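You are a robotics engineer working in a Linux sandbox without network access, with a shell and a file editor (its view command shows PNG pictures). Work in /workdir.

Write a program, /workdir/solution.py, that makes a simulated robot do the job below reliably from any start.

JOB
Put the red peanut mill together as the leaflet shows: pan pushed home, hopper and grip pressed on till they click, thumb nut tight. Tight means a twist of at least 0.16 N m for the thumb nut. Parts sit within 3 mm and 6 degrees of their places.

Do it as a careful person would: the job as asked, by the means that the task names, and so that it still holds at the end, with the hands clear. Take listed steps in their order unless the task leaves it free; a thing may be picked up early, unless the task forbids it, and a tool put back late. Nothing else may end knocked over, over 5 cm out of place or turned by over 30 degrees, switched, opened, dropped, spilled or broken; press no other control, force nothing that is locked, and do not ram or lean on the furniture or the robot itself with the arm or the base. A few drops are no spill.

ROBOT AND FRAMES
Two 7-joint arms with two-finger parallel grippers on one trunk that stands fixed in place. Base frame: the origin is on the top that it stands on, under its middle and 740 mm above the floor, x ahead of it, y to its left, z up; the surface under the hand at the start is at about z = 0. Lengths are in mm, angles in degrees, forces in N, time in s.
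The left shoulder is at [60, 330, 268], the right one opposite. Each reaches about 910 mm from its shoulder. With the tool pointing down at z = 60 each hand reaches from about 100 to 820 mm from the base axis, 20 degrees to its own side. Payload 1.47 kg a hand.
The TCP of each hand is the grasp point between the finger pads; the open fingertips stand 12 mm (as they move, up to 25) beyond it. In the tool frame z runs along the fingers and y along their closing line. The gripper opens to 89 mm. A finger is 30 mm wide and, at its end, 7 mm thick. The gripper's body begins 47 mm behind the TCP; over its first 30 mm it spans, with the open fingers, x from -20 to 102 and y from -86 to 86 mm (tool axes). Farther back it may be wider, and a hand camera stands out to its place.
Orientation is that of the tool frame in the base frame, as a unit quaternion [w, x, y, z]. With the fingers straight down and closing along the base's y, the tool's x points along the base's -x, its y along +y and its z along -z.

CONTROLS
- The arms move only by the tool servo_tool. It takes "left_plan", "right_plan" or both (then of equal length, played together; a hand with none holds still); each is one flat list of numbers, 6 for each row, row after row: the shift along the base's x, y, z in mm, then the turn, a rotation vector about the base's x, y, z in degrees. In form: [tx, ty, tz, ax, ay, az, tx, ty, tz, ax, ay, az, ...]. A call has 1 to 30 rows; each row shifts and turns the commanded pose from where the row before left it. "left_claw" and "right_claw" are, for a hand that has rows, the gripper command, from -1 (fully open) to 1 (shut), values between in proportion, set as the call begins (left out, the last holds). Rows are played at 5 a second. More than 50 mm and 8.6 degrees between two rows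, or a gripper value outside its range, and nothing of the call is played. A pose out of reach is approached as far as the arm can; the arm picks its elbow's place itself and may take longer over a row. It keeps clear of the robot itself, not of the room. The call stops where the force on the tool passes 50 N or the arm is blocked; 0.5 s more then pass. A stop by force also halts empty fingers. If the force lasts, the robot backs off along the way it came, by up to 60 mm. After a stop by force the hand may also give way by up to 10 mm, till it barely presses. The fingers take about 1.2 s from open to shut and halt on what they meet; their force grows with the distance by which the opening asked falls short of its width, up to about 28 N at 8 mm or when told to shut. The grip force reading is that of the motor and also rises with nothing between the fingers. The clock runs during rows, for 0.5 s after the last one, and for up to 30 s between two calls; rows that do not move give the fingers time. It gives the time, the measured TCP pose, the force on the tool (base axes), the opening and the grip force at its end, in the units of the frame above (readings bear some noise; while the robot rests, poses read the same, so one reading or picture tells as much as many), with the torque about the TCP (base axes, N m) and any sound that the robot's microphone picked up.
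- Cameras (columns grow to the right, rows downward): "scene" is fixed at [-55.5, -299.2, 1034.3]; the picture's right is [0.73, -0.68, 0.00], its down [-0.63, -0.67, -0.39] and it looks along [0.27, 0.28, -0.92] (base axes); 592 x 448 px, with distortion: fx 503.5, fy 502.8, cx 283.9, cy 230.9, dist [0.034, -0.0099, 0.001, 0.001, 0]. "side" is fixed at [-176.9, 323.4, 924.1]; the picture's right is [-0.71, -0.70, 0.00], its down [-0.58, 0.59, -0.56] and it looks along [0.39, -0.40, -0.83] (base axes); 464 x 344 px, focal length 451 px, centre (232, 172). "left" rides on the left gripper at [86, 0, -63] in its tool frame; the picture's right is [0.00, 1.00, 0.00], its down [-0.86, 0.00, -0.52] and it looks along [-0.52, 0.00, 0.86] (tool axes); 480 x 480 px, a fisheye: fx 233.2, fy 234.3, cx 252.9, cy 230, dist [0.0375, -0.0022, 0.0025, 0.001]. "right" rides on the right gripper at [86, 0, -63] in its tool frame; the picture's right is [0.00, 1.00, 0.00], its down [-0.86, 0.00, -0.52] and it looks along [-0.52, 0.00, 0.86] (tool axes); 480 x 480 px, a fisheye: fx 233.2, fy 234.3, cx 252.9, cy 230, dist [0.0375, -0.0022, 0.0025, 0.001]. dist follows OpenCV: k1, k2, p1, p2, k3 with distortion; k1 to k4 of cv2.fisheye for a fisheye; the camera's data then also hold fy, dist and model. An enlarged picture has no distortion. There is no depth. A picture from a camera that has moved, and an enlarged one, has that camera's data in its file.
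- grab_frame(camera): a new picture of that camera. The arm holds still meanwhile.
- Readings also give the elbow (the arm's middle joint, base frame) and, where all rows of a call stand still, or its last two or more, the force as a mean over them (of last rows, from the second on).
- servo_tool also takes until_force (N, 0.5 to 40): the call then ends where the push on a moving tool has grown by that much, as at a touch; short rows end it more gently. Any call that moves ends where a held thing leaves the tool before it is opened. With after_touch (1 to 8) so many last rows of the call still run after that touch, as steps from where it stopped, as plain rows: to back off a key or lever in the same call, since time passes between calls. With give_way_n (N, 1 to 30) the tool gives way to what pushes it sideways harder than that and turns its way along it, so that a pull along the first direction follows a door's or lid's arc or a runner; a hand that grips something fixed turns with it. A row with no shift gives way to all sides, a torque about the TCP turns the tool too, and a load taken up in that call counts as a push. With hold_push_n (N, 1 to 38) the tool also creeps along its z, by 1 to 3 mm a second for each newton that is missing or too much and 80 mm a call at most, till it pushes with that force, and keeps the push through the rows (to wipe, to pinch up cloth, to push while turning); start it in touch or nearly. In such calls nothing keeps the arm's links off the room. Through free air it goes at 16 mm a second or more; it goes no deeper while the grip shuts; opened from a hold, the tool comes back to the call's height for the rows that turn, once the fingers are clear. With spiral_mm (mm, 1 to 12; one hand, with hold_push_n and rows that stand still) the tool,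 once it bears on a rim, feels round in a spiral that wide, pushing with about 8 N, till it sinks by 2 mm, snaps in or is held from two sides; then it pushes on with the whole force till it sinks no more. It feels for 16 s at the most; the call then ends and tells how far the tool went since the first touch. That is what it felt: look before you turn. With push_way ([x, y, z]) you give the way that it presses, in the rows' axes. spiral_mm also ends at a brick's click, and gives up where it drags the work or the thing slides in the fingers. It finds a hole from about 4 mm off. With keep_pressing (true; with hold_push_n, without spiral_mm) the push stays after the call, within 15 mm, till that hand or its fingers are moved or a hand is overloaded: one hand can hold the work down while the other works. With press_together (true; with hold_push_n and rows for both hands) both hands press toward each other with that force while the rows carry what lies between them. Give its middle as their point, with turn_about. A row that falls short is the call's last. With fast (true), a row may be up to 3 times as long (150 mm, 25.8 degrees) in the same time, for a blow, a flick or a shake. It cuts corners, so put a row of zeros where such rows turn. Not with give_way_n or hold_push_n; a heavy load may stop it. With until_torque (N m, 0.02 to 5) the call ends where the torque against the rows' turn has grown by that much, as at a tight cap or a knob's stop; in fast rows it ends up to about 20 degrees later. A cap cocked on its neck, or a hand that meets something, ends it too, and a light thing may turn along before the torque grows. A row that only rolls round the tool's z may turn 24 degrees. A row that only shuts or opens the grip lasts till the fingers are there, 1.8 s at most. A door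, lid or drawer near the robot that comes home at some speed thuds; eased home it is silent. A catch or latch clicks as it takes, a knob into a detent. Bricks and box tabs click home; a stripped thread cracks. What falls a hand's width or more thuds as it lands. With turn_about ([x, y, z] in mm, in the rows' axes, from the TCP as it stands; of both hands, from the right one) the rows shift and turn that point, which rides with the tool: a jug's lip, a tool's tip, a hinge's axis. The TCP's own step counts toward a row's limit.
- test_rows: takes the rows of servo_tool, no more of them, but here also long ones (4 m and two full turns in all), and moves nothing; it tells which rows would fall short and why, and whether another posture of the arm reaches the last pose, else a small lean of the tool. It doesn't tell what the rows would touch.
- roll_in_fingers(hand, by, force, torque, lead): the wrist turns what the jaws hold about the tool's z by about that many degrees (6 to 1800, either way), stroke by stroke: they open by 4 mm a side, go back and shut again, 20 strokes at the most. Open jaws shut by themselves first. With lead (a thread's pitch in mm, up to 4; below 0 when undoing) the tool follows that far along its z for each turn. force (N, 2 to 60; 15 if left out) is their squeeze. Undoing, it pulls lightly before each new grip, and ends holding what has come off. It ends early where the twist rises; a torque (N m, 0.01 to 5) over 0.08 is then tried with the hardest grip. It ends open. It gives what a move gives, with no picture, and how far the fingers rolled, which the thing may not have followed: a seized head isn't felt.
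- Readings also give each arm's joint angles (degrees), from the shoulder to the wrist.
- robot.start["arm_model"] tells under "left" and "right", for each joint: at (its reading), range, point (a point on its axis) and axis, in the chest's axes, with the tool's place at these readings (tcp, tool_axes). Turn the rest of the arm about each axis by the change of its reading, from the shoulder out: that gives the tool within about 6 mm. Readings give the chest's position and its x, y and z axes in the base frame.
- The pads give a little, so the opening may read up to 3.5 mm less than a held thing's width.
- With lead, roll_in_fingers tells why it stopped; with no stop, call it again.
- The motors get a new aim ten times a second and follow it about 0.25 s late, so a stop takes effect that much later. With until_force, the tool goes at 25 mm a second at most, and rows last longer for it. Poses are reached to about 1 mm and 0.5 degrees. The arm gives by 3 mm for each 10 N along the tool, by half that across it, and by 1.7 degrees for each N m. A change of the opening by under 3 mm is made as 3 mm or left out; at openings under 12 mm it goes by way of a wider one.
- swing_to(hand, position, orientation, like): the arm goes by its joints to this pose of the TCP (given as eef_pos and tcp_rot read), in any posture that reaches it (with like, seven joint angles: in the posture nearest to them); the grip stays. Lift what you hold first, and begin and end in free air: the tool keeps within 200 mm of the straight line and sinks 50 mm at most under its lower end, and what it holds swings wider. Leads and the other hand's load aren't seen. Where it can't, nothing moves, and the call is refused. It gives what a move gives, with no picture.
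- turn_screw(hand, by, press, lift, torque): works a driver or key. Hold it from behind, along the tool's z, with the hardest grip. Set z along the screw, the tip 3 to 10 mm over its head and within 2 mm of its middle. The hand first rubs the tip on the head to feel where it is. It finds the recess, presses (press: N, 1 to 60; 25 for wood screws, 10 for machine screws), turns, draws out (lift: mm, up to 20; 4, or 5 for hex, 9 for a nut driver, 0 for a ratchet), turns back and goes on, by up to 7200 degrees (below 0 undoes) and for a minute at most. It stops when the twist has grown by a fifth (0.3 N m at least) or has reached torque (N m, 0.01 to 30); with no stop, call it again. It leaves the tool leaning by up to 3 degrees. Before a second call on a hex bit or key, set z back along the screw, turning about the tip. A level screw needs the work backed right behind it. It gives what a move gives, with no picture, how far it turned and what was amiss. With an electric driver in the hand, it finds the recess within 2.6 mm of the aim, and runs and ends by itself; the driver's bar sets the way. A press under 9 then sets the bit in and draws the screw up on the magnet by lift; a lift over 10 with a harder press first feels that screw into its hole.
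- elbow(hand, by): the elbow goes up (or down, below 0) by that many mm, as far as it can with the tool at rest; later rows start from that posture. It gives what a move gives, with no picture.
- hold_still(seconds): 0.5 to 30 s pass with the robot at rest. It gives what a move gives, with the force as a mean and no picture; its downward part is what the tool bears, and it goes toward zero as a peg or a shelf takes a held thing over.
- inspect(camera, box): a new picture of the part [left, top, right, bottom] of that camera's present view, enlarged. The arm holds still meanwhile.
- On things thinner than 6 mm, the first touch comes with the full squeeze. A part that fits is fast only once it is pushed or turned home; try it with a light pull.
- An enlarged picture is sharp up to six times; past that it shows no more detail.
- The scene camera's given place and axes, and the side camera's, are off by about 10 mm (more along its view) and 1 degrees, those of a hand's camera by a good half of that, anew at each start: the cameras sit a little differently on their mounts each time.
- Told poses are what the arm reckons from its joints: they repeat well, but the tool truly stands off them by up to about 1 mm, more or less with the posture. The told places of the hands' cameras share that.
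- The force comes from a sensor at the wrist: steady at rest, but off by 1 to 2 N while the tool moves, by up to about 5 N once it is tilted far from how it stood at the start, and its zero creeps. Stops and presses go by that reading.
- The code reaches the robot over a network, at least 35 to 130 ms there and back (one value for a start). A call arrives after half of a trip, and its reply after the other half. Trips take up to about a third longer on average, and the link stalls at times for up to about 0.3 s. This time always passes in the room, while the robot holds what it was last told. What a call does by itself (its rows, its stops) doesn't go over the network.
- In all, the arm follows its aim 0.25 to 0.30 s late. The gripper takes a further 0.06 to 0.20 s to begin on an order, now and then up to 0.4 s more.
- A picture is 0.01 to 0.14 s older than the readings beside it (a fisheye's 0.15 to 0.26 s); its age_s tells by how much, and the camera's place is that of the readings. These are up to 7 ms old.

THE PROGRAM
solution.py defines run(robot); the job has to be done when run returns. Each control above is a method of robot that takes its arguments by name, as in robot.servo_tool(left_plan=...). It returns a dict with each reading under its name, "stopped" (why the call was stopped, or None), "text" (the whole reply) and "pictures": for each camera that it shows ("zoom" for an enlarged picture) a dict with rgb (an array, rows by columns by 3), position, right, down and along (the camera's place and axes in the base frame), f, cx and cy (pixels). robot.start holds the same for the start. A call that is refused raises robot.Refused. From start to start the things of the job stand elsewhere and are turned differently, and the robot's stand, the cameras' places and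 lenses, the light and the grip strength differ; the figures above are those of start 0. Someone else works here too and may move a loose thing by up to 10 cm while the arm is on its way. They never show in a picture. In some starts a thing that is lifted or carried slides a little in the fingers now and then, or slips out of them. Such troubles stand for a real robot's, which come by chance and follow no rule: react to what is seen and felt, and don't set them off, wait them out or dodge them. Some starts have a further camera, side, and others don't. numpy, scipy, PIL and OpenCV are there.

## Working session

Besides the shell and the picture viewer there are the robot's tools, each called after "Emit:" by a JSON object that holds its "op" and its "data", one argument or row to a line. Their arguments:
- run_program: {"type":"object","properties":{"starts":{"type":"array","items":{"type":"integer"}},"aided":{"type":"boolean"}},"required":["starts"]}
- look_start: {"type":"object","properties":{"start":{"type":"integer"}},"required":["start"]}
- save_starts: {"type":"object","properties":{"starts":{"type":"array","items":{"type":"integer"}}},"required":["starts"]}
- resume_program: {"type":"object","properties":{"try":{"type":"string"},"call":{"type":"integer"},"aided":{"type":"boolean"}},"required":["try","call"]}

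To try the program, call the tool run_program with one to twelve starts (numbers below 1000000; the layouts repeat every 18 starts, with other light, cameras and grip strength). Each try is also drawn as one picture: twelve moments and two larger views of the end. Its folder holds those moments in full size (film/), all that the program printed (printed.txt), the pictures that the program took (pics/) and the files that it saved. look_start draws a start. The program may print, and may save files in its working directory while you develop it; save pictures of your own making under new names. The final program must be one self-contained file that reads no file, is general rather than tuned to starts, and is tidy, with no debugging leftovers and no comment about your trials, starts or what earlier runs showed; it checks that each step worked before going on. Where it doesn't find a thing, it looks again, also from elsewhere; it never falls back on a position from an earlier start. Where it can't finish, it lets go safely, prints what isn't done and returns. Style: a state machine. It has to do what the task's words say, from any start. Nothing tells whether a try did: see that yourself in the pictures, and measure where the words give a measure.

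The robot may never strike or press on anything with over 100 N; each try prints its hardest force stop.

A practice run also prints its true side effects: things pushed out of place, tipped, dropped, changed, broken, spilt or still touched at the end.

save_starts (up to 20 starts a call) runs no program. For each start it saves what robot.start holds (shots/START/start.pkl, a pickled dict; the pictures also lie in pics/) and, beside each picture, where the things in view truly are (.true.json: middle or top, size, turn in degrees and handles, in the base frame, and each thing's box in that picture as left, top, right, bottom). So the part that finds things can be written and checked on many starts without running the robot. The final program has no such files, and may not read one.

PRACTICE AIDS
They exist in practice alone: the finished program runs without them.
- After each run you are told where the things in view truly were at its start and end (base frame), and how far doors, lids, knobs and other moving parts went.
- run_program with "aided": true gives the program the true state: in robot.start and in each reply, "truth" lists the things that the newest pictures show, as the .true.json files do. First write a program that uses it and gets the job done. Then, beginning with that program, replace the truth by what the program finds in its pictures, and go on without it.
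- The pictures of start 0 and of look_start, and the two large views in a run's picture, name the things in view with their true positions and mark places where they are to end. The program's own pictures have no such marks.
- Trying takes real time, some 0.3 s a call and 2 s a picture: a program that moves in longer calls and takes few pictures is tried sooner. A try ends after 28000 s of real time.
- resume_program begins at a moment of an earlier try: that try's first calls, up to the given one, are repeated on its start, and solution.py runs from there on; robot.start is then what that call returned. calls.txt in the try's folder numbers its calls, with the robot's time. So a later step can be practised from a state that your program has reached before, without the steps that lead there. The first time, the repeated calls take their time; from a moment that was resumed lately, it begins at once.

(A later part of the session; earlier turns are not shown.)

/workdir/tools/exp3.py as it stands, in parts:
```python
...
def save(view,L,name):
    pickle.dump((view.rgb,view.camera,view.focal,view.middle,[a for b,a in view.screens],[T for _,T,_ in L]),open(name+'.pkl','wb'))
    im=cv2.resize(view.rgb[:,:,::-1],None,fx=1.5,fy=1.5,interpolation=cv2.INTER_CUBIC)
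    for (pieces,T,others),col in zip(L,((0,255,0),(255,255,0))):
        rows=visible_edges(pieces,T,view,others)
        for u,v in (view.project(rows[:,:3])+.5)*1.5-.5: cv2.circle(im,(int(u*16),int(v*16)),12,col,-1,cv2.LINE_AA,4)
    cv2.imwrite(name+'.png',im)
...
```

```bash
cd /workdir && sed -n 2150,2562p solution.py
```

```text
        if name == "crank":
            settled = "nut" in self.world.seats or self.repeats[name, "straighten"] > 1
            return abs(heading(self.world.seats[name][:3, 0])) < (3.2 if settled else 1.5)
        return name in self.felt or name not in SLACK

    def needs_square(self):
        return self.part == "crank" and "auger" in self.world.seats

    def front(self):
        """The side from which the part is best seen in the mill, if there is one."""
        return -self.world.mill[:3, 1] * (self.part == "pan")

    def tool_for(self, station):
        """The tool's pose that brings the held part to a station of its path, which is given from its seat."""
        return self.seat() @ station @ self.load[self.hand].pose

    def focus(self, station):
        return apply(self.seat() @ station, (0, 45, 20) if self.part == "pan" else (0, 0, 0))

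    def bring(self, options, at_mill):
        """Takes the held part to the start of a path, and measures there how it sits in the hand."""
        name, hand, grasp = self.part, self.hand, self.load[self.hand]
        option = self.begin(options)
        self.check_hold(hand)
        self.path = inv(self.seat()) @ option.detail
        watched = self.watch(hand, self.focus(self.path[1]), option.way[1], self.swept(option), self.front() * at_mill)
        self.cameras = [hand] + [other(hand)] * watched
        point = apply(self.held(hand), BODIES[name].centre) - 45 * EZ
        self.measure(hand, self.cameras, point, 125, at_mill)
        slid, turned = gap(self.load[hand].pose, grasp.pose)
        if slid > 5 or turned > 7:
            raise Trouble("it has shifted in the fingers")

    def line_up(self, station):
        """Brings the held part to a station, as the cameras see it."""
        for _ in range(3):
            before = self.tool_for(station)
            self.measure(self.hand, self.cameras, self.focus(station), 75, True)
            shifted, turned = gap(self.tool_for(station), before)
            if shifted > 6 or turned > 7:
                raise Trouble("it has shifted in the fingers")
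            self.creep(self.hand, self.tool_for(station))
            if shifted < 1 and turned < 1.5:
                break

    def fit_in_mill(self, views, point, places):
        """The part's fit, if it shows near one of some poses in the mill's frame, the likeliest first."""
        name, world = self.part, self.world
        self.anchor(views, point, name, world.mill @ places[0])
        spread = (1, 3.5, 0.4, 0.5, 0.5, 1.5) if name == "pan" else (1, 1, 3, 2, 2, 3)
        fit = best_fit(BODIES[name], world.mill @ np.array(places), views, spread, world.mounted(name),
                       pivot=np.zeros(3), play=0.2, frame=self.seat())
        shows = fit.score > 0.15 and not shows_through(BODIES[name], fit.pose, views, world.mounted(name))
        return fit if shows else None

    def sits(self, place):
        """Notes how the part sits if a pose has it in the mill as it should be; tells whether it has."""
        name, world, way = self.part, self.world, inward(self.part)
        off = inv(self.seat()) @ place
        short, aside = -off[:3, 3] @ way, np.linalg.norm(np.cross(off[:3, 3], way))
        if aside > 4.5 or angle(off[:3, 2], EZ) > 6 or not -6 < short < SLACK.get(name, TOLERANCE):
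            return False
        world.loose.pop(name, None)
        if short > TOLERANCE:
            self.felt.discard(name)
        world.seats[name] = world.seat(name) @ pose(-way * short * (name in SLACK and name not in self.felt))
        if name == "crank":
            world.square = 0.0
            world.turn_crank(inv(world.mill) @ place)
        return True

    def take_in_place(self):
        """Takes hold of the part where it sits in the mill."""
        place = self.world.mill @ self.world.seats[self.part]
        path = np.array([place, place, self.seat() if self.part == "crank" else place])
        hand = self.take(self.planner.picks(self.part, place, [(path, 0)]), place)
        self.cameras = [hand]
        return hand

    def find_again(self, place):
        """Looks at the part where the hand has just left it."""
        self.last_seen[self.part] = apply(place, BODIES[self.part].centre)
        self.examine(self.part, place)
        return self.choose

    def lower(self, way):
        """Takes the held part down a way till it touches, lets it go and looks at it there."""
        hand, (above, near, spot) = self.hand, way
        self.exits[hand] = [above]
        if self.creep(hand, near):
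            raise Trouble("the hand was stopped short of the spot to set it down on")
        self.exits[hand].append(near)
        heights = (42, 35, 29, 24, 20, 16, 12, 8, 5, 2, 0, -2, -4)
        self.ease(hand, [blend(spot, near, height / 50) for height in heights], -EZ, 2)
        place = self.held(hand)
        self.let_go(hand)
        return self.find_again(place)

    def free_hands(self):
        """Takes the hands out into free air; they keep only a loose part that they still hold."""
        for hand, load in self.load.items():
            if load and (not self.rig.grips(hand) or load.name in self.world.seats):
                self.last_seen[load.name] = apply(self.held(hand), BODIES[load.name].centre)
                self.let_go(hand)
            self.withdraw(hand)

    # ---- the states

    def survey(self):
        """Finds the mill, the furniture and the parts, and calibrates the cameras on the mill."""
        world, shots = self.world, self.sweep()
        views = [view for _, _, view in shots]
        if not world.spot_mill(views):
            raise Trouble("the mill wasn't found")
        for hand in HANDS:
            self.calibrate(hand)
        for hand, tool, view in shots:
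            view.camera = tool @ self.rig.mounts[hand]
        world.board, world.leaflet = find_furniture(views, world.mounted())
        chart = Chart(views)
        for name in RESTS:
            self.locate(name, chart, tumbled=False)
        return self.choose

    def choose(self):
        """Goes on with the first part that isn't done, once the pan's way is free."""
        self.part = next((name for name in (*self.world.in_lane(), *ORDER) if not self.done(name)), None)
        self.attempt = []
        if self.part is None:
            return self.review
        if self.part in self.world.loose and self.sits(self.world.loose[self.part]):
            return self.choose
        if self.part in self.world.seats:
            return {"crank": self.straighten, "nut": self.tighten}.get(self.part, self.press)
        if self.part not in self.world.loose:
            return self.seek
        return self.gauge if self.needs_square() else self.pick

    def seek(self):
        """Looks for the part round the place where it was last seen, and on the mill."""
        last, mill = self.last_seen.pop(self.part, None), apply(self.world.mill, (0, -10, 80))
        if last is None:
            return self.take_stock
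        if self.locate(self.part, Chart(self.views_round(last))):
            return self.choose
        if self.locate(self.part, Chart(self.close_views(mill, 125), range(16, 170, 8), around(mill, 110)), 2):
            return self.choose
        return self.take_stock

    def take_stock(self):
        """Looks all over the bench for the parts that aren't in the mill; any of them may have been moved."""
        chart = Chart([view for _, _, view in self.sweep(PATCHES + OUTSKIRTS)])
        for name, place in list(self.world.loose.items()):
            self.examine(name, place)
        if not self.locate(self.part, chart, 6):
            self.setbacks[self.part] += 2
            raise Trouble("it wasn't found")
        return self.choose

    def gauge(self):
        """Finds how the auger's square is turned."""
        auger = self.world.mill @ SEATS["auger"]
        views = self.close_views(apply(auger, SQUARE.centre), 25)
        fit = best_fit(SQUARE, [auger @ turn(EZ, spin) for spin in range(0, 90, 15)], views,
                       (1, 1, 0.7, 0.2, 0.2, 7), self.world.mounted("auger"))
        if fit.score < 0.25:
            raise Moved("the auger's square wasn't made out")
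        self.world.square = wrap(heading((inv(auger) @ fit.pose)[:3, 0]), 90)
        return self.carry if any(self.load.values()) else self.pick

    def pick(self):
        """Takes the part so that it can go into the mill or, failing that, be set down in a better place."""
        name, place = self.part, self.world.loose[self.part]
        options = self.planner.picks(name, place, self.planner.seating(name))
        if not options or options[0].cost > 7 or self.setbacks[name]:
            options = cheapest(options + self.planner.detours(name, place, 3 + 3 * self.repeats[name, "set_down"]))
        self.last_seen[name] = apply(place, BODIES[name].centre)
        try:
            self.hand = hand = self.take(options, place)
        except Blocked:
            return self.nudge
        del self.world.loose[name]
        way = [*self.exits[hand], self.rig.tool(hand)]
        self.lift(hand)
        try:
            self.check_hold(hand)
        except Slipped:
            return self.lower(way)
        return self.carry

    def nudge(self):
        """Shoves a part that can't be taken as it lies."""
        name, place = self.part, self.world.loose[self.part]
        option = self.begin(self.planner.nudges(name), lambda option: 0)
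        hand, (above, ready, end) = option.hand, option.way
        self.confirm(hand, name, place)
        self.exits[hand] = [above]
        if self.creep(hand, ready):
            raise Trouble(f"the {hand} hand met something on its way to the {name}")
        self.exits[hand].append(ready)
        self.creep(hand, end)
        place = pose(self.rig.tool(hand)[:3, 3] - ready[:3, 3]) @ place
        self.withdraw(hand)
        return self.find_again(place)

    def carry(self):
        """Brings the part over the mill, if it is held so that it can go in."""
        options = self.planner.fittings(self.hand, self.load[self.hand])
        if not options or options[0].cost > 6 + 3 * self.repeats[self.part, "set_down"]:
            return self.set_down
        try:
            self.bring(options, True)
        except Blocked:
            return self.set_down
        return self.insert

    def set_down(self):
        """Stands the part on a free spot, to be taken anew."""
        self.bring(self.planner.set_downs(self.hand, self.load[self.hand]), False)
        return self.lower(self.tool_for(self.path))

    def put_down(self):
        """Lowers a part that has slipped in the fingers onto a free spot, by feel alone."""
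        hand = self.hand
        self.free_hands()
        if not self.load[hand]:
            return self.recover
        self.creep(hand, shift(z=35) @ self.rig.tool(hand))
        return self.lower(self.begin(self.planner.set_downs(hand, self.load[hand])).way)

    def insert(self):
        """Lines the part up just short of its place and eases it in."""
        hand, name, way = self.hand, self.part, inward(self.part)
        (entry, gate, stop), end = self.path[:3], self.path[-1]
        length = back = (stop - gate)[:3, 3] @ way
        self.exits[hand] = [self.tool_for(entry)]
        if self.creep(hand, self.tool_for(gate)):
            self.check_hold(hand)
            raise Trouble("it met something on its way to the mill")
        self.exits[hand].append(self.tool_for(gate))
        zero = self.rig.wrench(hand)
        for across, along, spin in TRIES:
            self.line_up(raised(stop, -way * back))
            aim = raised(stop @ turn(EZ, spin), across * EX + along * np.cross(way, EX))
            steps = [d for d in np.arange(-1, back - 1, 2)[::-1] if d < 7 or d > length - 17 or d % 16 == 15]
            self.ease(hand, [self.tool_for(raised(aim, -way * d)) for d in steps], self.seat()[:3, :3] @ way, 3)
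            self.check_hold(hand)
            short = (stop - inv(self.seat()) @ self.held(hand))[:3, 3] @ way
            if short < 1.5 + CATCH * (name in CLICKS):
                break
            back = min(length, short + 4)
            self.creep(hand, self.tool_for(raised(stop, -way * back)))
        else:
            raise Trouble("it wouldn't go in")
        if name == "auger":
            self.slide_down(hand, zero)
        self.exits[hand] = [shift(z=(entry - end)[2, 3]) @ self.rig.tool(hand)]
        self.world.seats[name] = self.world.seat(name) @ pose(way * (way @ end[:3, 3]))
        self.felt.discard(name)
        if name == "crank":
            self.swivel(hand)
        if name == "nut" and self.screw_down(hand):
            self.felt.add(name)
            self.world.seats[name] = SEATS[name]
        self.let_go(hand)
        return self.verify

    def verify(self):
        """Looks at the part in the mill from where the hands are and, in doubt, from better places."""
        name, world, seat = self.part, self.world, self.world.seat(self.part)
        places = [world.seats.get(name, seat)]
        point = apply(world.mill @ places[0], (0, 0, 20) if name == "pan" else BODIES[name].centre)
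        views, self.cameras = [self.rig.look(hand, point, 80) for hand in self.cameras], []
        fit = self.fit_in_mill(views, point, places)
        if fit and fit.score > 0.3 and self.sits(fit.pose):
            return self.choose
        places += [seat @ pose(-inward(name) * short) for short in np.arange(0, np.abs(GATES[name]).max(), 7)]
        places += [seat @ turn(EZ, spin) for spin in range(8, 360, 8) if name == "crank"]
        fit = self.fit_in_mill(self.close_views(point, 100, self.front()), point, places)
        if fit and fit.score > 0.3 and self.sits(fit.pose):
            return self.choose
        world.seats.pop(name, None)
        self.last_seen[name] = point
        if fit:
            self.examine(name, fit.pose)
        return self.choose

    def press(self):
        """Pushes the pan home, or presses the hopper or the grip on till it clicks."""
        name, world = self.part, self.world
        option = self.begin(self.planner.pushes(name, max(0, self.short(name))), lambda option: option.detail[0])
        hand, (above, ready, end), left = option.hand, option.way, option.detail[1]
        way, point = unit((end - ready)[:3, 3]), self.seat()[:3, 3]
        self.anchor([self.rig.look(hand, point, 100)], point, name, world.mill @ world.seats[name])
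        self.exits[hand], snaps = [above], self.rig.snaps
        if self.creep(hand, ready):
            raise Trouble(f"the {hand} hand met something on its way to push")
        self.exits[hand].append(ready)
        self.creep(hand, raised(end, -4 * way))
        goals = [raised(end, way * d) for d in ([0] if left else np.arange(-2, 16, 1.5))]
        touched = self.ease(hand, goals, way, 28 if name in CLICKS else 4)
        missing = (end - self.rig.tool(hand))[:3, 3] @ way
        self.withdraw(hand)
        if missing > 3 or not (touched or left):
            raise Trouble("it wasn't felt to go home")
        world.seats[name] = world.seat(name) @ pose(-inward(name) * left)
        if self.rig.snaps > snaps or not (left or name in CLICKS):
            self.felt.add(name)
        elif name in CLICKS and self.repeats[name, "press"] % 2 == 0:
            return self.tug
        self.cameras = [hand]
        return self.verify

    def tug(self):
        """Tries a part that wasn't heard to click with a light pull.

        If it comes off it is put on anew, the hopper with its other end down: only one of its ends clicks.
        """
        self.hand = hand = self.take_in_place()
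        held_fast = self.ease(hand, [shift(z=height) @ self.rig.tool(hand) for height in (1.5, 3, 4.5, 6)], EZ, 4)
        self.check_hold(hand)
        if held_fast:
            self.felt.add(self.part)
            self.let_go(hand)
            return self.verify
        del self.world.seats[self.part]
        if self.part == "hopper":
            self.load[hand] = self.load[hand]._replace(pose=turned_over("hopper") @ self.load[hand].pose)
        self.withdraw(hand)
        return self.carry

    def straighten(self):
        """Takes the crank where it sits and turns it to its heading; the nut has to be tried again after that."""
        hand = self.take_in_place()
        self.felt.discard("nut")
        self.swivel(hand)
        self.let_go(hand)
        return self.verify

    def tighten(self):
        """Takes the nut where it sits and rolls it on."""
        hand = self.take_in_place()
        if not self.screw_down(hand):
            raise Trouble("it didn't get tight")
        self.felt.add("nut")
        self.world.seats["nut"] = SEATS["nut"]
        self.let_go(hand)
        return self.verify

    def review(self):
        """Makes sure that the later steps haven't shaken the pan out, and takes the hands clear."""
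        if not self.reviewed:
            self.part, self.reviewed = "pan", True
            return self.verify
        for hand in HANDS:
            self.retire(hand)
        print("The mill is assembled.")

    def recover(self):
        """Gets the hands free and goes on from what they hold."""
        self.free_hands()
        self.cameras = []
        if self.world.leaflet is None:
            return self.survey
        if any(self.load.values()):
            return self.gauge if self.needs_square() else self.carry
        if self.part is None:
            return self.choose
        self.world.loose.pop(self.part, None)
        last = self.last_seen.get(self.part)
        at_mill = last is not None and np.hypot(*(last - self.seat()[:3, 3])[:2]) < (100 if self.part == "pan" else 45)
        return self.verify if at_mill or self.part in self.world.seats else self.seek

    def follow_mill(self):
        """Finds the mill anew, and how its crank is turned."""
        self.free_hands()
        world, last = self.world, self.world.mill
        world.mill_in_doubt = True
        if not world.spot_mill(self.views_round(last[:3, 3])):
            world.spot_mill([view for _, _, view in self.sweep()])
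        world.mill_in_doubt = False
        views = self.close_views(apply(world.mill, (0, 0, 90)), 125)
        guesses = [last] + [world.mill @ turn(EZ, spin) for spin in (0, 90, 180, 270)]
        fit = max((Fit(world.stack(), guess, views, (4, 4, 0.7, 0.2, 0.2, 2)) for guess in guesses),
                  key=lambda fit: fit.evidence)
        if fit.score < 0.3:
            raise Moved("the mill wasn't found")
        world.mill = level(fit.pose, BOARD_TOP)
        if "crank" in world.seats:
            guesses = [world.mill @ turn(EZ, spin) @ world.seats["crank"] for spin in range(0, 360, 12)]
            fit = best_fit(BODIES["crank"], guesses, views, (0.6, 0.6, 0.6, 1, 1, 6), world.mounted("crank"),
                           pivot=np.zeros(3))
            world.turn_crank(inv(world.mill) @ fit.pose)
        return self.recover

    def give_up(self):
        """Sets down what is held, takes the hands clear and tells what is left."""
        with contextlib.suppress(Trouble):
            self.free_hands()
            if any(self.load.values()):
                self.set_down()
        for hand in HANDS:
            with contextlib.suppress(Trouble):
                if self.load[hand]:
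                    self.exits[hand] = [self.rig.tool(hand)]
                    self.creep(hand, shift(z=-self.rig.tool(hand)[2, 3]) @ self.rig.tool(hand))
                    self.let_go(hand)
                self.retire(hand)
        print("Not done:", ", ".join(name for name in ORDER if not self.done(name)) or "the last check")


def run(robot):
    Job(robot).run()
```

Emit:
{"op": "run_program", "data": {
  "starts": [162,167,155,156,157,158,159,160,208,171]
}}

```text
start 162: the program ran to its end; ended at 1189 s after 719 calls; force stops 0; side effects: none; picture: runs/062_start162/film.png
truly, at the start (base frame, mm): peanut mill middle [244.0, -20.0, 90.0], turned -91.0 degrees; catch pan middle [140.0, 167.0, 23.0], turned -60.0 degrees; ring burr middle [91.0, -144.0, 12.0], turned -47.0 degrees; auger middle [250.0, -306.0, 54.0], turned 122.0 degrees; hopper cover middle [378.0, 222.0, 17.0], turned 101.0 degrees; crank middle [363.0, -169.0, 29.0], turned -107.0 degrees; hopper middle [229.0, 263.0, 36.0], turned -175.0 degrees; thumb nut middle [380.0, 114.0, 16.0], turned 69.0 degrees; crank grip middle [356.0, -417.0, 14.0], turned -99.0 degrees; mill leaflet middle [558.0, -130.0, 133.0], turned -89.0 degrees; mill board middle [294.0, -21.0, 12.0], turned -91.0 degrees
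truly, at the end (base frame, mm): peanut mill middle [244.0, -20.0, 90.0], turned -91.0 degrees; catch pan middle [247.0, -20.0, 36.0], turned -91.0 degrees; ring burr middle [265.0, -20.0, 82.0], turned -91.0 degrees; auger middle [265.0, -20.0, 116.0], turned 179.0 degrees; hopper cover middle [265.0, -20.0, 140.0], turned 55.0 degrees; crank middle [264.0, -56.0, 163.0], turned -91.0 degrees; hopper middle [264.0, -20.0, 110.0], turned -132.0 degrees; thumb nut middle [264.0, -20.0, 169.0], turned -117.0 degrees; crank grip middle [264.0, -96.0, 177.0], turned -67.0 degrees
The mill is assembled.

start 167: the program ran to its end; ended at 1098 s after 675 calls; force stops 0; side effects: none; picture: runs/062_start167/film.png
truly, at the start (base frame, mm): peanut mill middle [290.0, -34.0, 90.0], turned -90.0 degrees; catch pan middle [278.0, 94.0, 26.0], turned -5.0 degrees; ring burr middle [185.0, -161.0, 17.0], turned -105.0 degrees; auger middle [209.0, -246.0, 54.0], turned 98.0 degrees; hopper cover middle [145.0, 120.0, 9.0], turned -49.0 degrees; crank middle [370.0, -189.0, 26.0], turned 47.0 degrees; hopper middle [420.0, 89.0, 36.0], turned -115.0 degrees; thumb nut middle [477.0, -188.0, 16.0], turned 6.0 degrees; crank grip middle [270.0, -276.0, 22.0], turned 11.0 degrees; mill leaflet middle [609.0, -13.0, 133.0], turned -91.0 degrees; mill board middle [340.0, -34.0, 12.0], turned -90.0 degrees
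truly, at the end (base frame, mm): peanut mill middle [290.0, -34.0, 90.0], turned -90.0 degrees; catch pan middle [293.0, -34.0, 36.0], turned -90.0 degrees; ring burr middle [310.0, -34.0, 82.0], turned -90.0 degrees; auger middle [310.0, -34.0, 116.0], turned 90.0 degrees; hopper cover middle [310.0, -34.0, 140.0], turned -78.0 degrees; crank middle [310.0, -70.0, 163.0], turned -90.0 degrees; hopper middle [310.0, -34.0, 110.0], turned -145.0 degrees; thumb nut middle [310.0, -34.0, 169.0], turned -156.0 degrees; crank grip middle [310.0, -110.0, 177.0], turned 3.0 degrees
pan, pick: the pan isn't where it was
The mill is assembled.

start 155: the program ran to its end; ended at 1125 s after 661 calls; force stops 0; side effects: none; picture: runs/062_start155/film.png
truly, at the start (base frame, mm): peanut mill middle [233.0, -43.0, 90.0], turned 152.0 degrees; catch pan middle [392.0, 188.0, 26.0], turned 127.0 degrees; ring burr middle [257.0, -340.0, 19.0], turned -174.0 degrees; auger middle [262.0, -173.0, 54.0], turned 101.0 degrees; hopper cover middle [188.0, 240.0, 17.0], turned 0.0 degrees; crank middle [123.0, -187.0, 19.0], turned 2.0 degrees; hopper middle [283.0, 271.0, 36.0], turned -27.0 degrees; thumb nut middle [235.0, 171.0, 16.0], turned 102.0 degrees; crank grip middle [433.0, -262.0, 19.0], turned 16.0 degrees; mill leaflet middle [560.0, -25.0, 133.0], turned -90.0 degrees; mill board middle [285.0, -25.0, 12.0], turned -90.0 degrees
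truly, at the end (base frame, mm): peanut mill middle [234.0, -44.0, 90.0], turned 152.0 degrees; catch pan middle [233.0, -46.0, 36.0], turned 152.0 degrees; ring burr middle [224.0, -62.0, 82.0], turned 151.0 degrees; auger middle [224.0, -62.0, 116.0], turned 62.0 degrees; hopper cover middle [224.0, -62.0, 140.0], turned 48.0 degrees; crank middle [193.0, -44.0, 163.0], turned 151.0 degrees; hopper middle [224.0, -61.0, 110.0], turned -40.0 degrees; thumb nut middle [224.0, -61.0, 169.0], turned -122.0 degrees; crank grip middle [158.0, -25.0, 177.0], turned 33.0 degrees
The mill is assembled.

start 156: the program ran to its end; ended at 1207 s after 734 calls; force stops 0; side effects: none; picture: runs/062_start156/film.png
truly, at the start (base frame, mm): peanut mill middle [226.0, -114.0, 90.0], turned -87.0 degrees; catch pan middle [117.0, 114.0, 25.0], turned 12.0 degrees; ring burr middle [340.0, -435.0, 17.0], turned -144.0 degrees; auger middle [157.0, -497.0, 15.0], turned 2.0 degrees; hopper cover middle [368.0, 175.0, 17.0], turned -72.0 degrees; crank middle [375.0, -217.0, 26.0], turned -165.0 degrees; hopper middle [255.0, 105.0, 36.0], turned -20.0 degrees; thumb nut middle [401.0, 44.0, 16.0], turned 106.0 degrees; crank grip middle [474.0, -324.0, 14.0], turned -158.0 degrees; mill leaflet middle [555.0, -90.0, 133.0], turned -87.0 degrees; mill board middle [276.0, -111.0, 12.0], turned -87.0 degrees
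truly, at the end (base frame, mm): peanut mill middle [226.0, -114.0, 90.0], turned -87.0 degrees; catch pan middle [229.0, -115.0, 36.0], turned -87.0 degrees; ring burr middle [246.0, -113.0, 82.0], turned -87.0 degrees; auger middle [246.0, -113.0, 116.0], turned 3.0 degrees; hopper cover middle [246.0, -113.0, 140.0], turned -113.0 degrees; crank middle [247.0, -149.0, 163.0], turned -87.0 degrees; hopper middle [246.0, -113.0, 110.0], turned -18.0 degrees; thumb nut middle [246.0, -113.0, 169.0], turned -75.0 degrees; crank grip middle [249.0, -189.0, 177.0], turned -146.0 degrees; mill board middle [276.0, -111.0, 12.0], turned -87.0 degrees; mill leaflet middle [555.0, -90.0, 133.0], turned -87.0 degrees
pan, pick: the pan isn't where it was
The mill is assembled.

start 157: the program ran to its end; ended at 1181 s after 704 calls; force stops 0; side effects: none; picture: runs/062_start157/film.png
truly, at the start (base frame, mm): peanut mill middle [279.0, 30.0, 90.0], turned -94.0 degrees; catch pan middle [264.0, 158.0, 26.0], turned 117.0 degrees; ring burr middle [448.0, -114.0, 20.0], turned 178.0 degrees; auger middle [377.0, -130.0, 54.0], turned -97.0 degrees; hopper cover middle [424.0, 173.0, 17.0], turned 172.0 degrees; crank middle [268.0, -248.0, 21.0], turned -25.0 degrees; hopper middle [362.0, 328.0, 36.0], turned -70.0 degrees; thumb nut middle [262.0, 338.0, 16.0], turned -4.0 degrees; crank grip middle [441.0, -248.0, 22.0], turned 25.0 degrees; mill leaflet middle [608.0, -2.0, 133.0], turned -91.0 degrees; mill board middle [329.0, 27.0, 12.0], turned -94.0 degrees
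truly, at the end (base frame, mm): peanut mill middle [280.0, 30.0, 90.0], turned -94.0 degrees; catch pan middle [283.0, 30.0, 36.0], turned -94.0 degrees; ring burr middle [300.0, 29.0, 82.0], turned 86.0 degrees; auger middle [300.0, 29.0, 116.0], turned -93.0 degrees; hopper cover middle [300.0, 29.0, 140.0], turned 138.0 degrees; crank middle [298.0, -7.0, 163.0], turned -93.0 degrees; hopper middle [300.0, 29.0, 110.0], turned -118.0 degrees; thumb nut middle [300.0, 29.0, 169.0], turned 97.0 degrees; crank grip middle [295.0, -47.0, 177.0], turned 24.0 degrees; mill board middle [330.0, 27.0, 12.0], turned -94.0 degrees
grip, insert: it has shifted in the fingers
The mill is assembled.

start 158: the program ran to its end; ended at 1157 s after 664 calls; force stops 0; side effects: none; picture: runs/062_start158/film.png
truly, at the start (base frame, mm): peanut mill middle [386.0, -53.0, 90.0], turned 103.0 degrees; catch pan middle [365.0, 92.0, 26.0], turned 1.0 degrees; ring burr middle [314.0, -188.0, 20.0], turned 76.0 degrees; auger middle [174.0, -190.0, 46.0], turned -139.0 degrees; hopper cover middle [485.0, 206.0, 17.0], turned 117.0 degrees; crank middle [351.0, -281.0, 21.0], turned -32.0 degrees; hopper middle [441.0, 115.0, 36.0], turned -83.0 degrees; thumb nut middle [297.0, 80.0, 16.0], turned 34.0 degrees; crank grip middle [53.0, -205.0, 14.0], turned -83.0 degrees; mill leaflet middle [610.0, -101.0, 133.0], turned -89.0 degrees; mill board middle [352.0, -61.0, 12.0], turned -90.0 degrees
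truly, at the end (base frame, mm): peanut mill middle [386.0, -54.0, 90.0], turned 103.0 degrees; catch pan middle [383.0, -54.0, 36.0], turned 103.0 degrees; ring burr middle [367.0, -58.0, 82.0], turned 103.0 degrees; auger middle [367.0, -58.0, 116.0], turned -167.0 degrees; hopper cover middle [367.0, -58.0, 140.0], turned 85.0 degrees; crank middle [358.0, -23.0, 163.0], turned 103.0 degrees; hopper middle [366.0, -58.0, 110.0], turned -101.0 degrees; thumb nut middle [366.0, -58.0, 169.0], turned -172.0 degrees; crank grip middle [349.0, 16.0, 177.0], turned 71.0 degrees; mill leaflet middle [610.0, -101.0, 133.0], turned -89.0 degrees
The mill is assembled.

start 159: the program ran to its end; ended at 1081 s after 681 calls; force stops 0; side effects: none; picture: runs/062_start159/film.png
truly, at the start (base frame, mm): peanut mill middle [299.0, 84.0, 90.0], turned -90.0 degrees; catch pan middle [373.0, 362.0, 26.0], turned 43.0 degrees; ring burr middle [271.0, -201.0, 20.0], turned 17.0 degrees; auger middle [115.0, -99.0, 46.0], turned -110.0 degrees; hopper cover middle [408.0, 224.0, 17.0], turned 177.0 degrees; crank middle [336.0, -76.0, 25.0], turned -29.0 degrees; hopper middle [260.0, 353.0, 36.0], turned -161.0 degrees; thumb nut middle [498.0, 320.0, 12.0], turned -83.0 degrees; crank grip middle [458.0, -261.0, 14.0], turned -67.0 degrees; mill board middle [349.0, 83.0, 12.0], turned -90.0 degrees; mill leaflet middle [606.0, 76.0, 133.0], turned -89.0 degrees
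truly, at the end (base frame, mm): peanut mill middle [299.0, 84.0, 90.0], turned -91.0 degrees; catch pan middle [301.0, 84.0, 36.0], turned -90.0 degrees; ring burr middle [319.0, 84.0, 82.0], turned -91.0 degrees; auger middle [319.0, 84.0, 116.0], turned -90.0 degrees; hopper cover middle [319.0, 84.0, 140.0], turned 146.0 degrees; crank middle [319.0, 48.0, 163.0], turned -90.0 degrees; hopper middle [319.0, 84.0, 110.0], turned 146.0 degrees; thumb nut middle [319.0, 84.0, 169.0], turned 34.0 degrees; crank grip middle [319.0, 8.0, 177.0], turned 158.0 degrees; mill board middle [349.0, 84.0, 12.0], turned -91.0 degrees; mill leaflet middle [606.0, 76.0, 133.0], turned -89.0 degrees
The mill is assembled.

start 160: the program ran to its end; ended at 1118 s after 677 calls; force stops 0; side effects: none; picture: runs/062_start160/film.png
truly, at the start (base frame, mm): peanut mill middle [313.0, 29.0, 90.0], turned -175.0 degrees; catch pan middle [283.0, 168.0, 26.0], turned -92.0 degrees; ring burr middle [196.0, -105.0, 20.0], turned -77.0 degrees; auger middle [126.0, -224.0, 15.0], turned 106.0 degrees; hopper cover middle [138.0, 197.0, 9.0], turned -114.0 degrees; crank middle [422.0, -160.0, 25.0], turned -145.0 degrees; hopper middle [322.0, 266.0, 36.0], turned -98.0 degrees; thumb nut middle [438.0, 327.0, 16.0], turned -141.0 degrees; crank grip middle [403.0, -316.0, 14.0], turned -129.0 degrees; mill board middle [335.0, 31.0, 12.0], turned -92.0 degrees; mill leaflet middle [610.0, 25.0, 133.0], turned -90.0 degrees
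truly, at the end (base frame, mm): peanut mill middle [313.0, 29.0, 90.0], turned -175.0 degrees; catch pan middle [314.0, 26.0, 36.0], turned -175.0 degrees; ring burr middle [315.0, 9.0, 82.0], turned -175.0 degrees; auger middle [315.0, 9.0, 116.0], turned 5.0 degrees; hopper cover middle [315.0, 9.0, 140.0], turned -64.0 degrees; crank middle [279.0, 6.0, 163.0], turned -175.0 degrees; hopper middle [315.0, 9.0, 110.0], turned -138.0 degrees; thumb nut middle [315.0, 9.0, 169.0], turned 19.0 degrees; crank grip middle [239.0, 2.0, 177.0], turned 153.0 degrees
auger, pick: the auger isn't in the left hand
The mill is assembled.

start 208: the program ran to its end; ended at 1192 s after 712 calls; force stops 0; side effects: none; picture: runs/062_start208/film.png
truly, at the start (base frame, mm): peanut mill middle [243.0, 15.0, 90.0], turned -92.0 degrees; catch pan middle [301.0, 130.0, 26.0], turned 92.0 degrees; ring burr middle [375.0, -305.0, 19.0], turned 145.0 degrees; auger middle [180.0, -355.0, 15.0], turned 171.0 degrees; hopper cover middle [361.0, 328.0, 15.0], turned -46.0 degrees; crank middle [244.0, -139.0, 21.0], turned 155.0 degrees; hopper middle [290.0, 237.0, 36.0], turned 80.0 degrees; thumb nut middle [394.0, 155.0, 16.0], turned 35.0 degrees; crank grip middle [388.0, -143.0, 22.0], turned -99.0 degrees; mill leaflet middle [560.0, -25.0, 133.0], turned -90.0 degrees; mill board middle [292.0, 13.0, 12.0], turned -92.0 degrees
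truly, at the end (base frame, mm): peanut mill middle [243.0, 15.0, 90.0], turned -92.0 degrees; catch pan middle [246.0, 15.0, 36.0], turned -92.0 degrees; ring burr middle [263.0, 14.0, 82.0], turned 87.0 degrees; auger middle [263.0, 14.0, 116.0], turned -3.0 degrees; hopper cover middle [263.0, 14.0, 140.0], turned -50.0 degrees; crank middle [261.0, -22.0, 163.0], turned -93.0 degrees; hopper middle [263.0, 14.0, 110.0], turned 77.0 degrees; thumb nut middle [263.0, 14.0, 169.0], turned -154.0 degrees; crank grip middle [260.0, -62.0, 177.0], turned 66.0 degrees
The mill is assembled.

start 171: the program ran to its end; ended at 1099 s after 726 calls; force stops 0; side effects: none; picture: runs/062_start171/film.png
truly, at the start (base frame, mm): peanut mill middle [338.0, 59.0, 90.0], turned -5.0 degrees; catch pan middle [155.0, 188.0, 24.0], turned 49.0 degrees; ring burr middle [214.0, 59.0, 20.0], turned -94.0 degrees; auger middle [285.0, -336.0, 15.0], turned 171.0 degrees; hopper cover middle [402.0, 339.0, 17.0], turned -155.0 degrees; crank middle [274.0, 215.0, 21.0], turned 110.0 degrees; hopper middle [359.0, 219.0, 36.0], turned -78.0 degrees; thumb nut middle [252.0, 431.0, 8.0], turned 37.0 degrees; crank grip middle [279.0, -150.0, 22.0], turned 156.0 degrees; mill leaflet middle [600.0, 64.0, 133.0], turned -91.0 degrees; mill board middle [310.0, 48.0, 12.0], turned -94.0 degrees
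truly, at the end (base frame, mm): peanut mill middle [337.0, 59.0, 90.0], turned -5.0 degrees; catch pan middle [338.0, 62.0, 36.0], turned -5.0 degrees; ring burr middle [339.0, 79.0, 82.0], turned -5.0 degrees; auger middle [339.0, 79.0, 116.0], turned 84.0 degrees; hopper cover middle [339.0, 79.0, 140.0], turned 155.0 degrees; crank middle [375.0, 75.0, 163.0], turned -6.0 degrees; hopper middle [339.0, 79.0, 110.0], turned -83.0 degrees; thumb nut middle [339.0, 79.0, 169.0], turned -173.0 degrees; crank grip middle [415.0, 70.0, 177.0], turned 174.0 degrees
The mill is assembled.
```

```bash
cd /workdir && cmp solution.py final_061.py && cmp solution.py runs/062_start171/solution.py && echo same && python - <<'E'
from PIL import Image, ImageDraw
import glob
ds=sorted(glob.glob('runs/062_*'))
W,H=480,300
M=Image.new('RGB',(W*3,H*4))
for i,d in enumerate(ds):
    im=Image.open(sorted(glob.glob(d+'/film/*.png'))[-1]).convert('RGB').resize((W,H),Image.LANCZOS)
    ImageDraw.Draw(im).text((4,4),d[-3:],fill=(255,255,0))
    M.paste(im,((i%3)*W,(i//3)*H))
M.save('/tmp/ends062.png')
E
grep -h -v "assembled" runs/06[12]_*/printed.txt; grep -n "isn't in the" -B14 -A4 solution.py; grep -n "def screw_down" -A32 solution.py; grep -nE "open\(|\.load\(|imwrite|\.save\(|truth|TODO|debug" solution.py
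```

```text
same
grip, carry: it has shifted in the fingers
auger, carry: the auger has left the right hand
hopper, pick: the hopper isn't where it was
cover, pick: the cover isn't where it was
nut, pick: the left hand didn't get a good hold of the nut
grip, carry: the grip has left the right hand
pan, insert: it met something on its way to the mill
crank, pick: the crank isn't in the right hand
pan, pick: the pan isn't where it was
grip, insert: it has shifted in the fingers
auger, pick: the auger isn't in the left hand
pan, pick: the pan isn't where it was
1204-        return FIXTURES + [(BODIES["board"], self.board), (BODIES["fittings"], self.board),
1205-                           (CLUTTER, shift(y=self.board[1, 3])), (BODIES["leaflet"], self.leaflet),
1206-                           (BACK_WALL, self.leaflet @ shift(self.wall_gap) @ turn(EX, -90))]
1207-
1208-    def note(self, name, place):
1209-        """Notes where a loose part lies; the wall is taken to be right behind the leaflet till a part shows more."""
1210-        self.loose[name] = place
1211-        depth = apply(inv(self.leaflet) @ place, BODIES[name].creases[:, :3])[:, 0].max()
1212-        self.wall_gap = max(self.wall_gap, depth + 2 - BODIES["leaflet"].high[0])
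1213-
1214-    def strewn(self, without=None):
1215-        return [(BODIES[name], at) for name, at in self.loose.items() if name != without]
1216-
1217-    def in_lane(self):
1218:        """The parts that lie in the way of the pan, as long as that isn't in the mill."""
1219-        return [name for name, at in self.loose.items() if name != "pan" and "pan" not in self.seats and
1220-                room_among([(PAN_LANE, self.mill)], carried(at, body_balls(BODIES[name])))[0] < 0]
1221-
1222-    def things(self, without=None):
--
1917-                raise Trouble(f"the {hand} hand was caught on its way out")
1918-
1919-    def let_go(self, hand):
1920-        grasp, self.load[hand] = self.load[hand], None
1921-        self.rig.jaws(hand, grasp.width + GAPE)
1922-        self.withdraw(hand)
1923-
1924-    def spans(self, hand, grasp):
1925-        """Whether the jaws stand as far apart as they should in a grasp."""
1926-        return -3.6 < self.rig.opening(hand) - grasp.width < 3
1927-
1928-    def check_hold(self, hand):
1929-        grasp = self.load[hand]
1930-        if not self.rig.grips(hand):
1931:            raise Trouble(f"the {grasp.name} isn't in the {hand} hand")
1932-        if not self.spans(hand, grasp):
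1933-            raise Slipped(f"the {grasp.name} has slipped in the {hand} hand")
1934-
1935-    def held(self, hand):
2076:    def screw_down(self, hand):
2077-        """Rolls the held nut on until it is tight; tells whether it is."""
2078-        for _ in range(6):
2079-            reply = self.rig.call("roll_in_fingers", hand=hand, by=1800, lead=1.0, torque=0.25, force=20)
2080-            self.rig.aims[hand], self.rig.settled = self.rig.tool(hand), False
2081-            self.exits[hand] = [shift(z=55) @ self.rig.tool(hand)]
2082-            if reply["stopped"]:
2083-                return "torque asked for" in reply["stopped"]
2084-        return False
2085-
2086-
2087-# ---------------------------------------------------------------- the job
2088-
2089-ORDER = ("pan", "burr", "auger", "hopper", "cover", "crank", "nut", "grip")
2090-CLICKS = ("hopper", "grip")
2091-CATCH = 1.5
2092-TOLERANCE = 2.2
2093-MOST_SETBACKS = 10
2094-MOST_REPEATS = 25
2095-
2096-# The parts that have to be felt home, and how far short of their seats they can be worked on.
2097-SLACK = {"pan": 75, "hopper": 6, "nut": 12, "grip": 8}
2098-
2099-# How far aside and how far turned a part is tried, one after the other, when it doesn't go in.
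2100-TRIES = ((0, 0, 0), (0, 0, 0), (0, 0, 2.5), (0, 0, -2.5), (0.8, 0, 0), (0, 0.8, 0), (-0.8, 0, 0), (0, -0.8, 0))
2101-
2102-
2103-def inward(name):
2104-    """The way that a part goes in, in the frame of its seat."""
2105-    return EY if name == "pan" else -EZ
2106-
2107-
2108-class Job(Worker):
```

View /tmp/ends062.png

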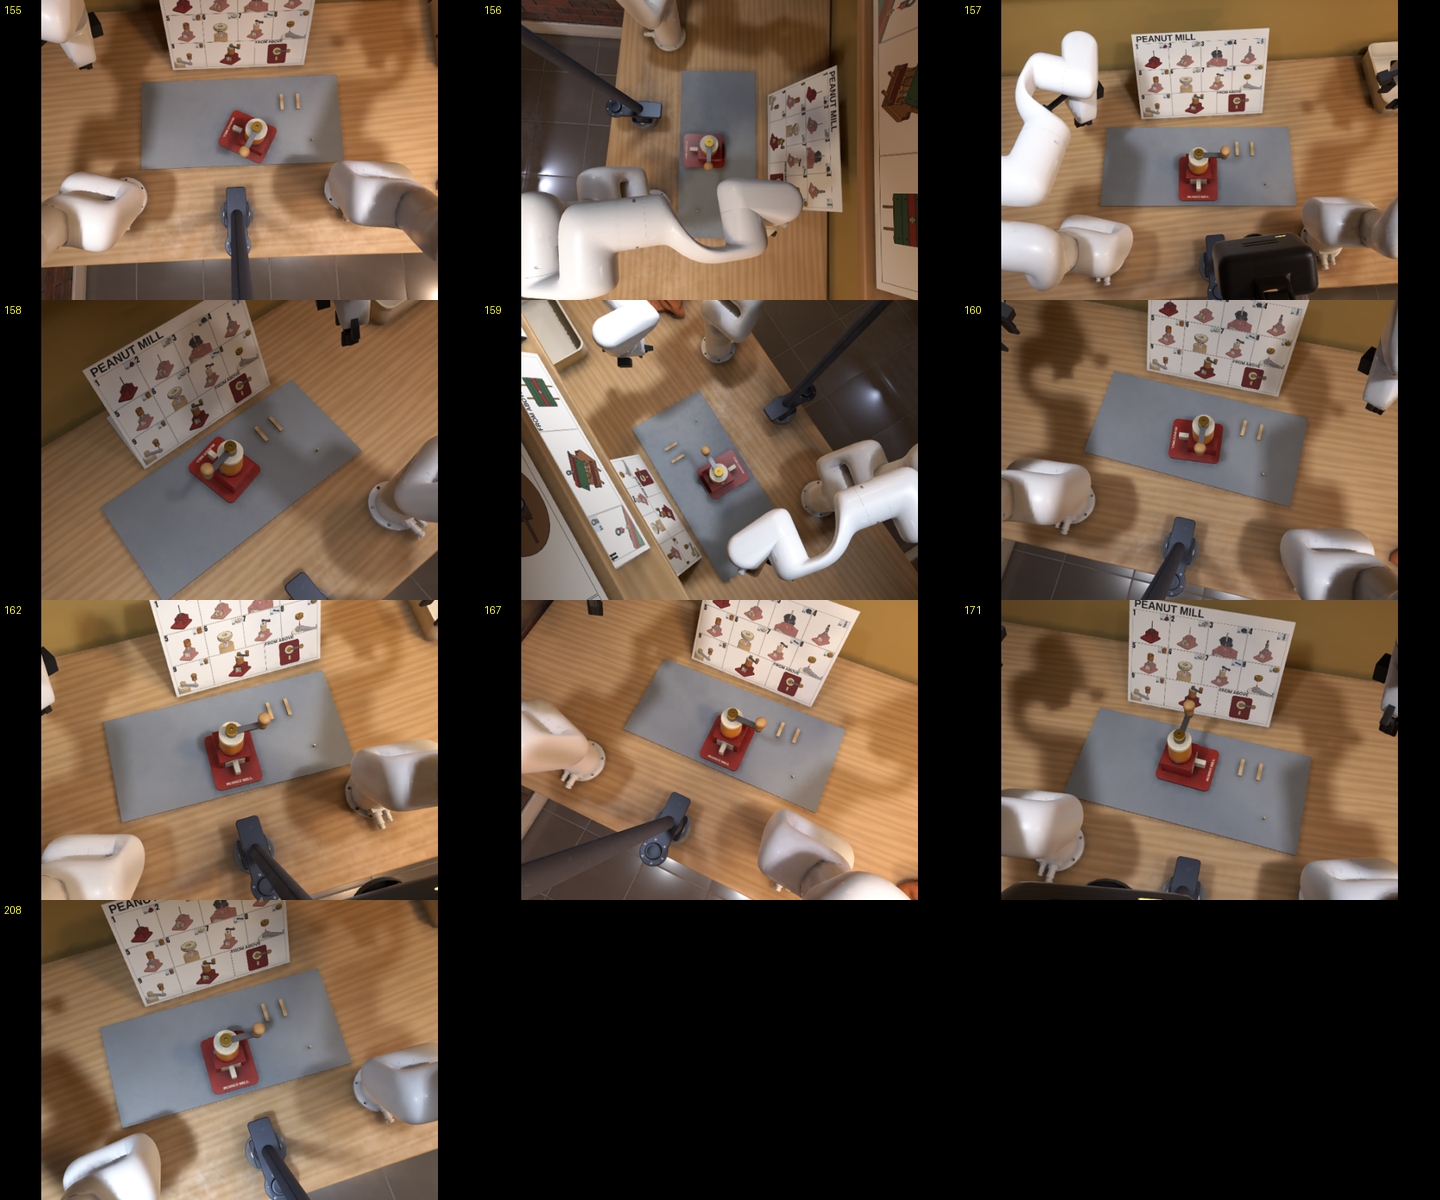

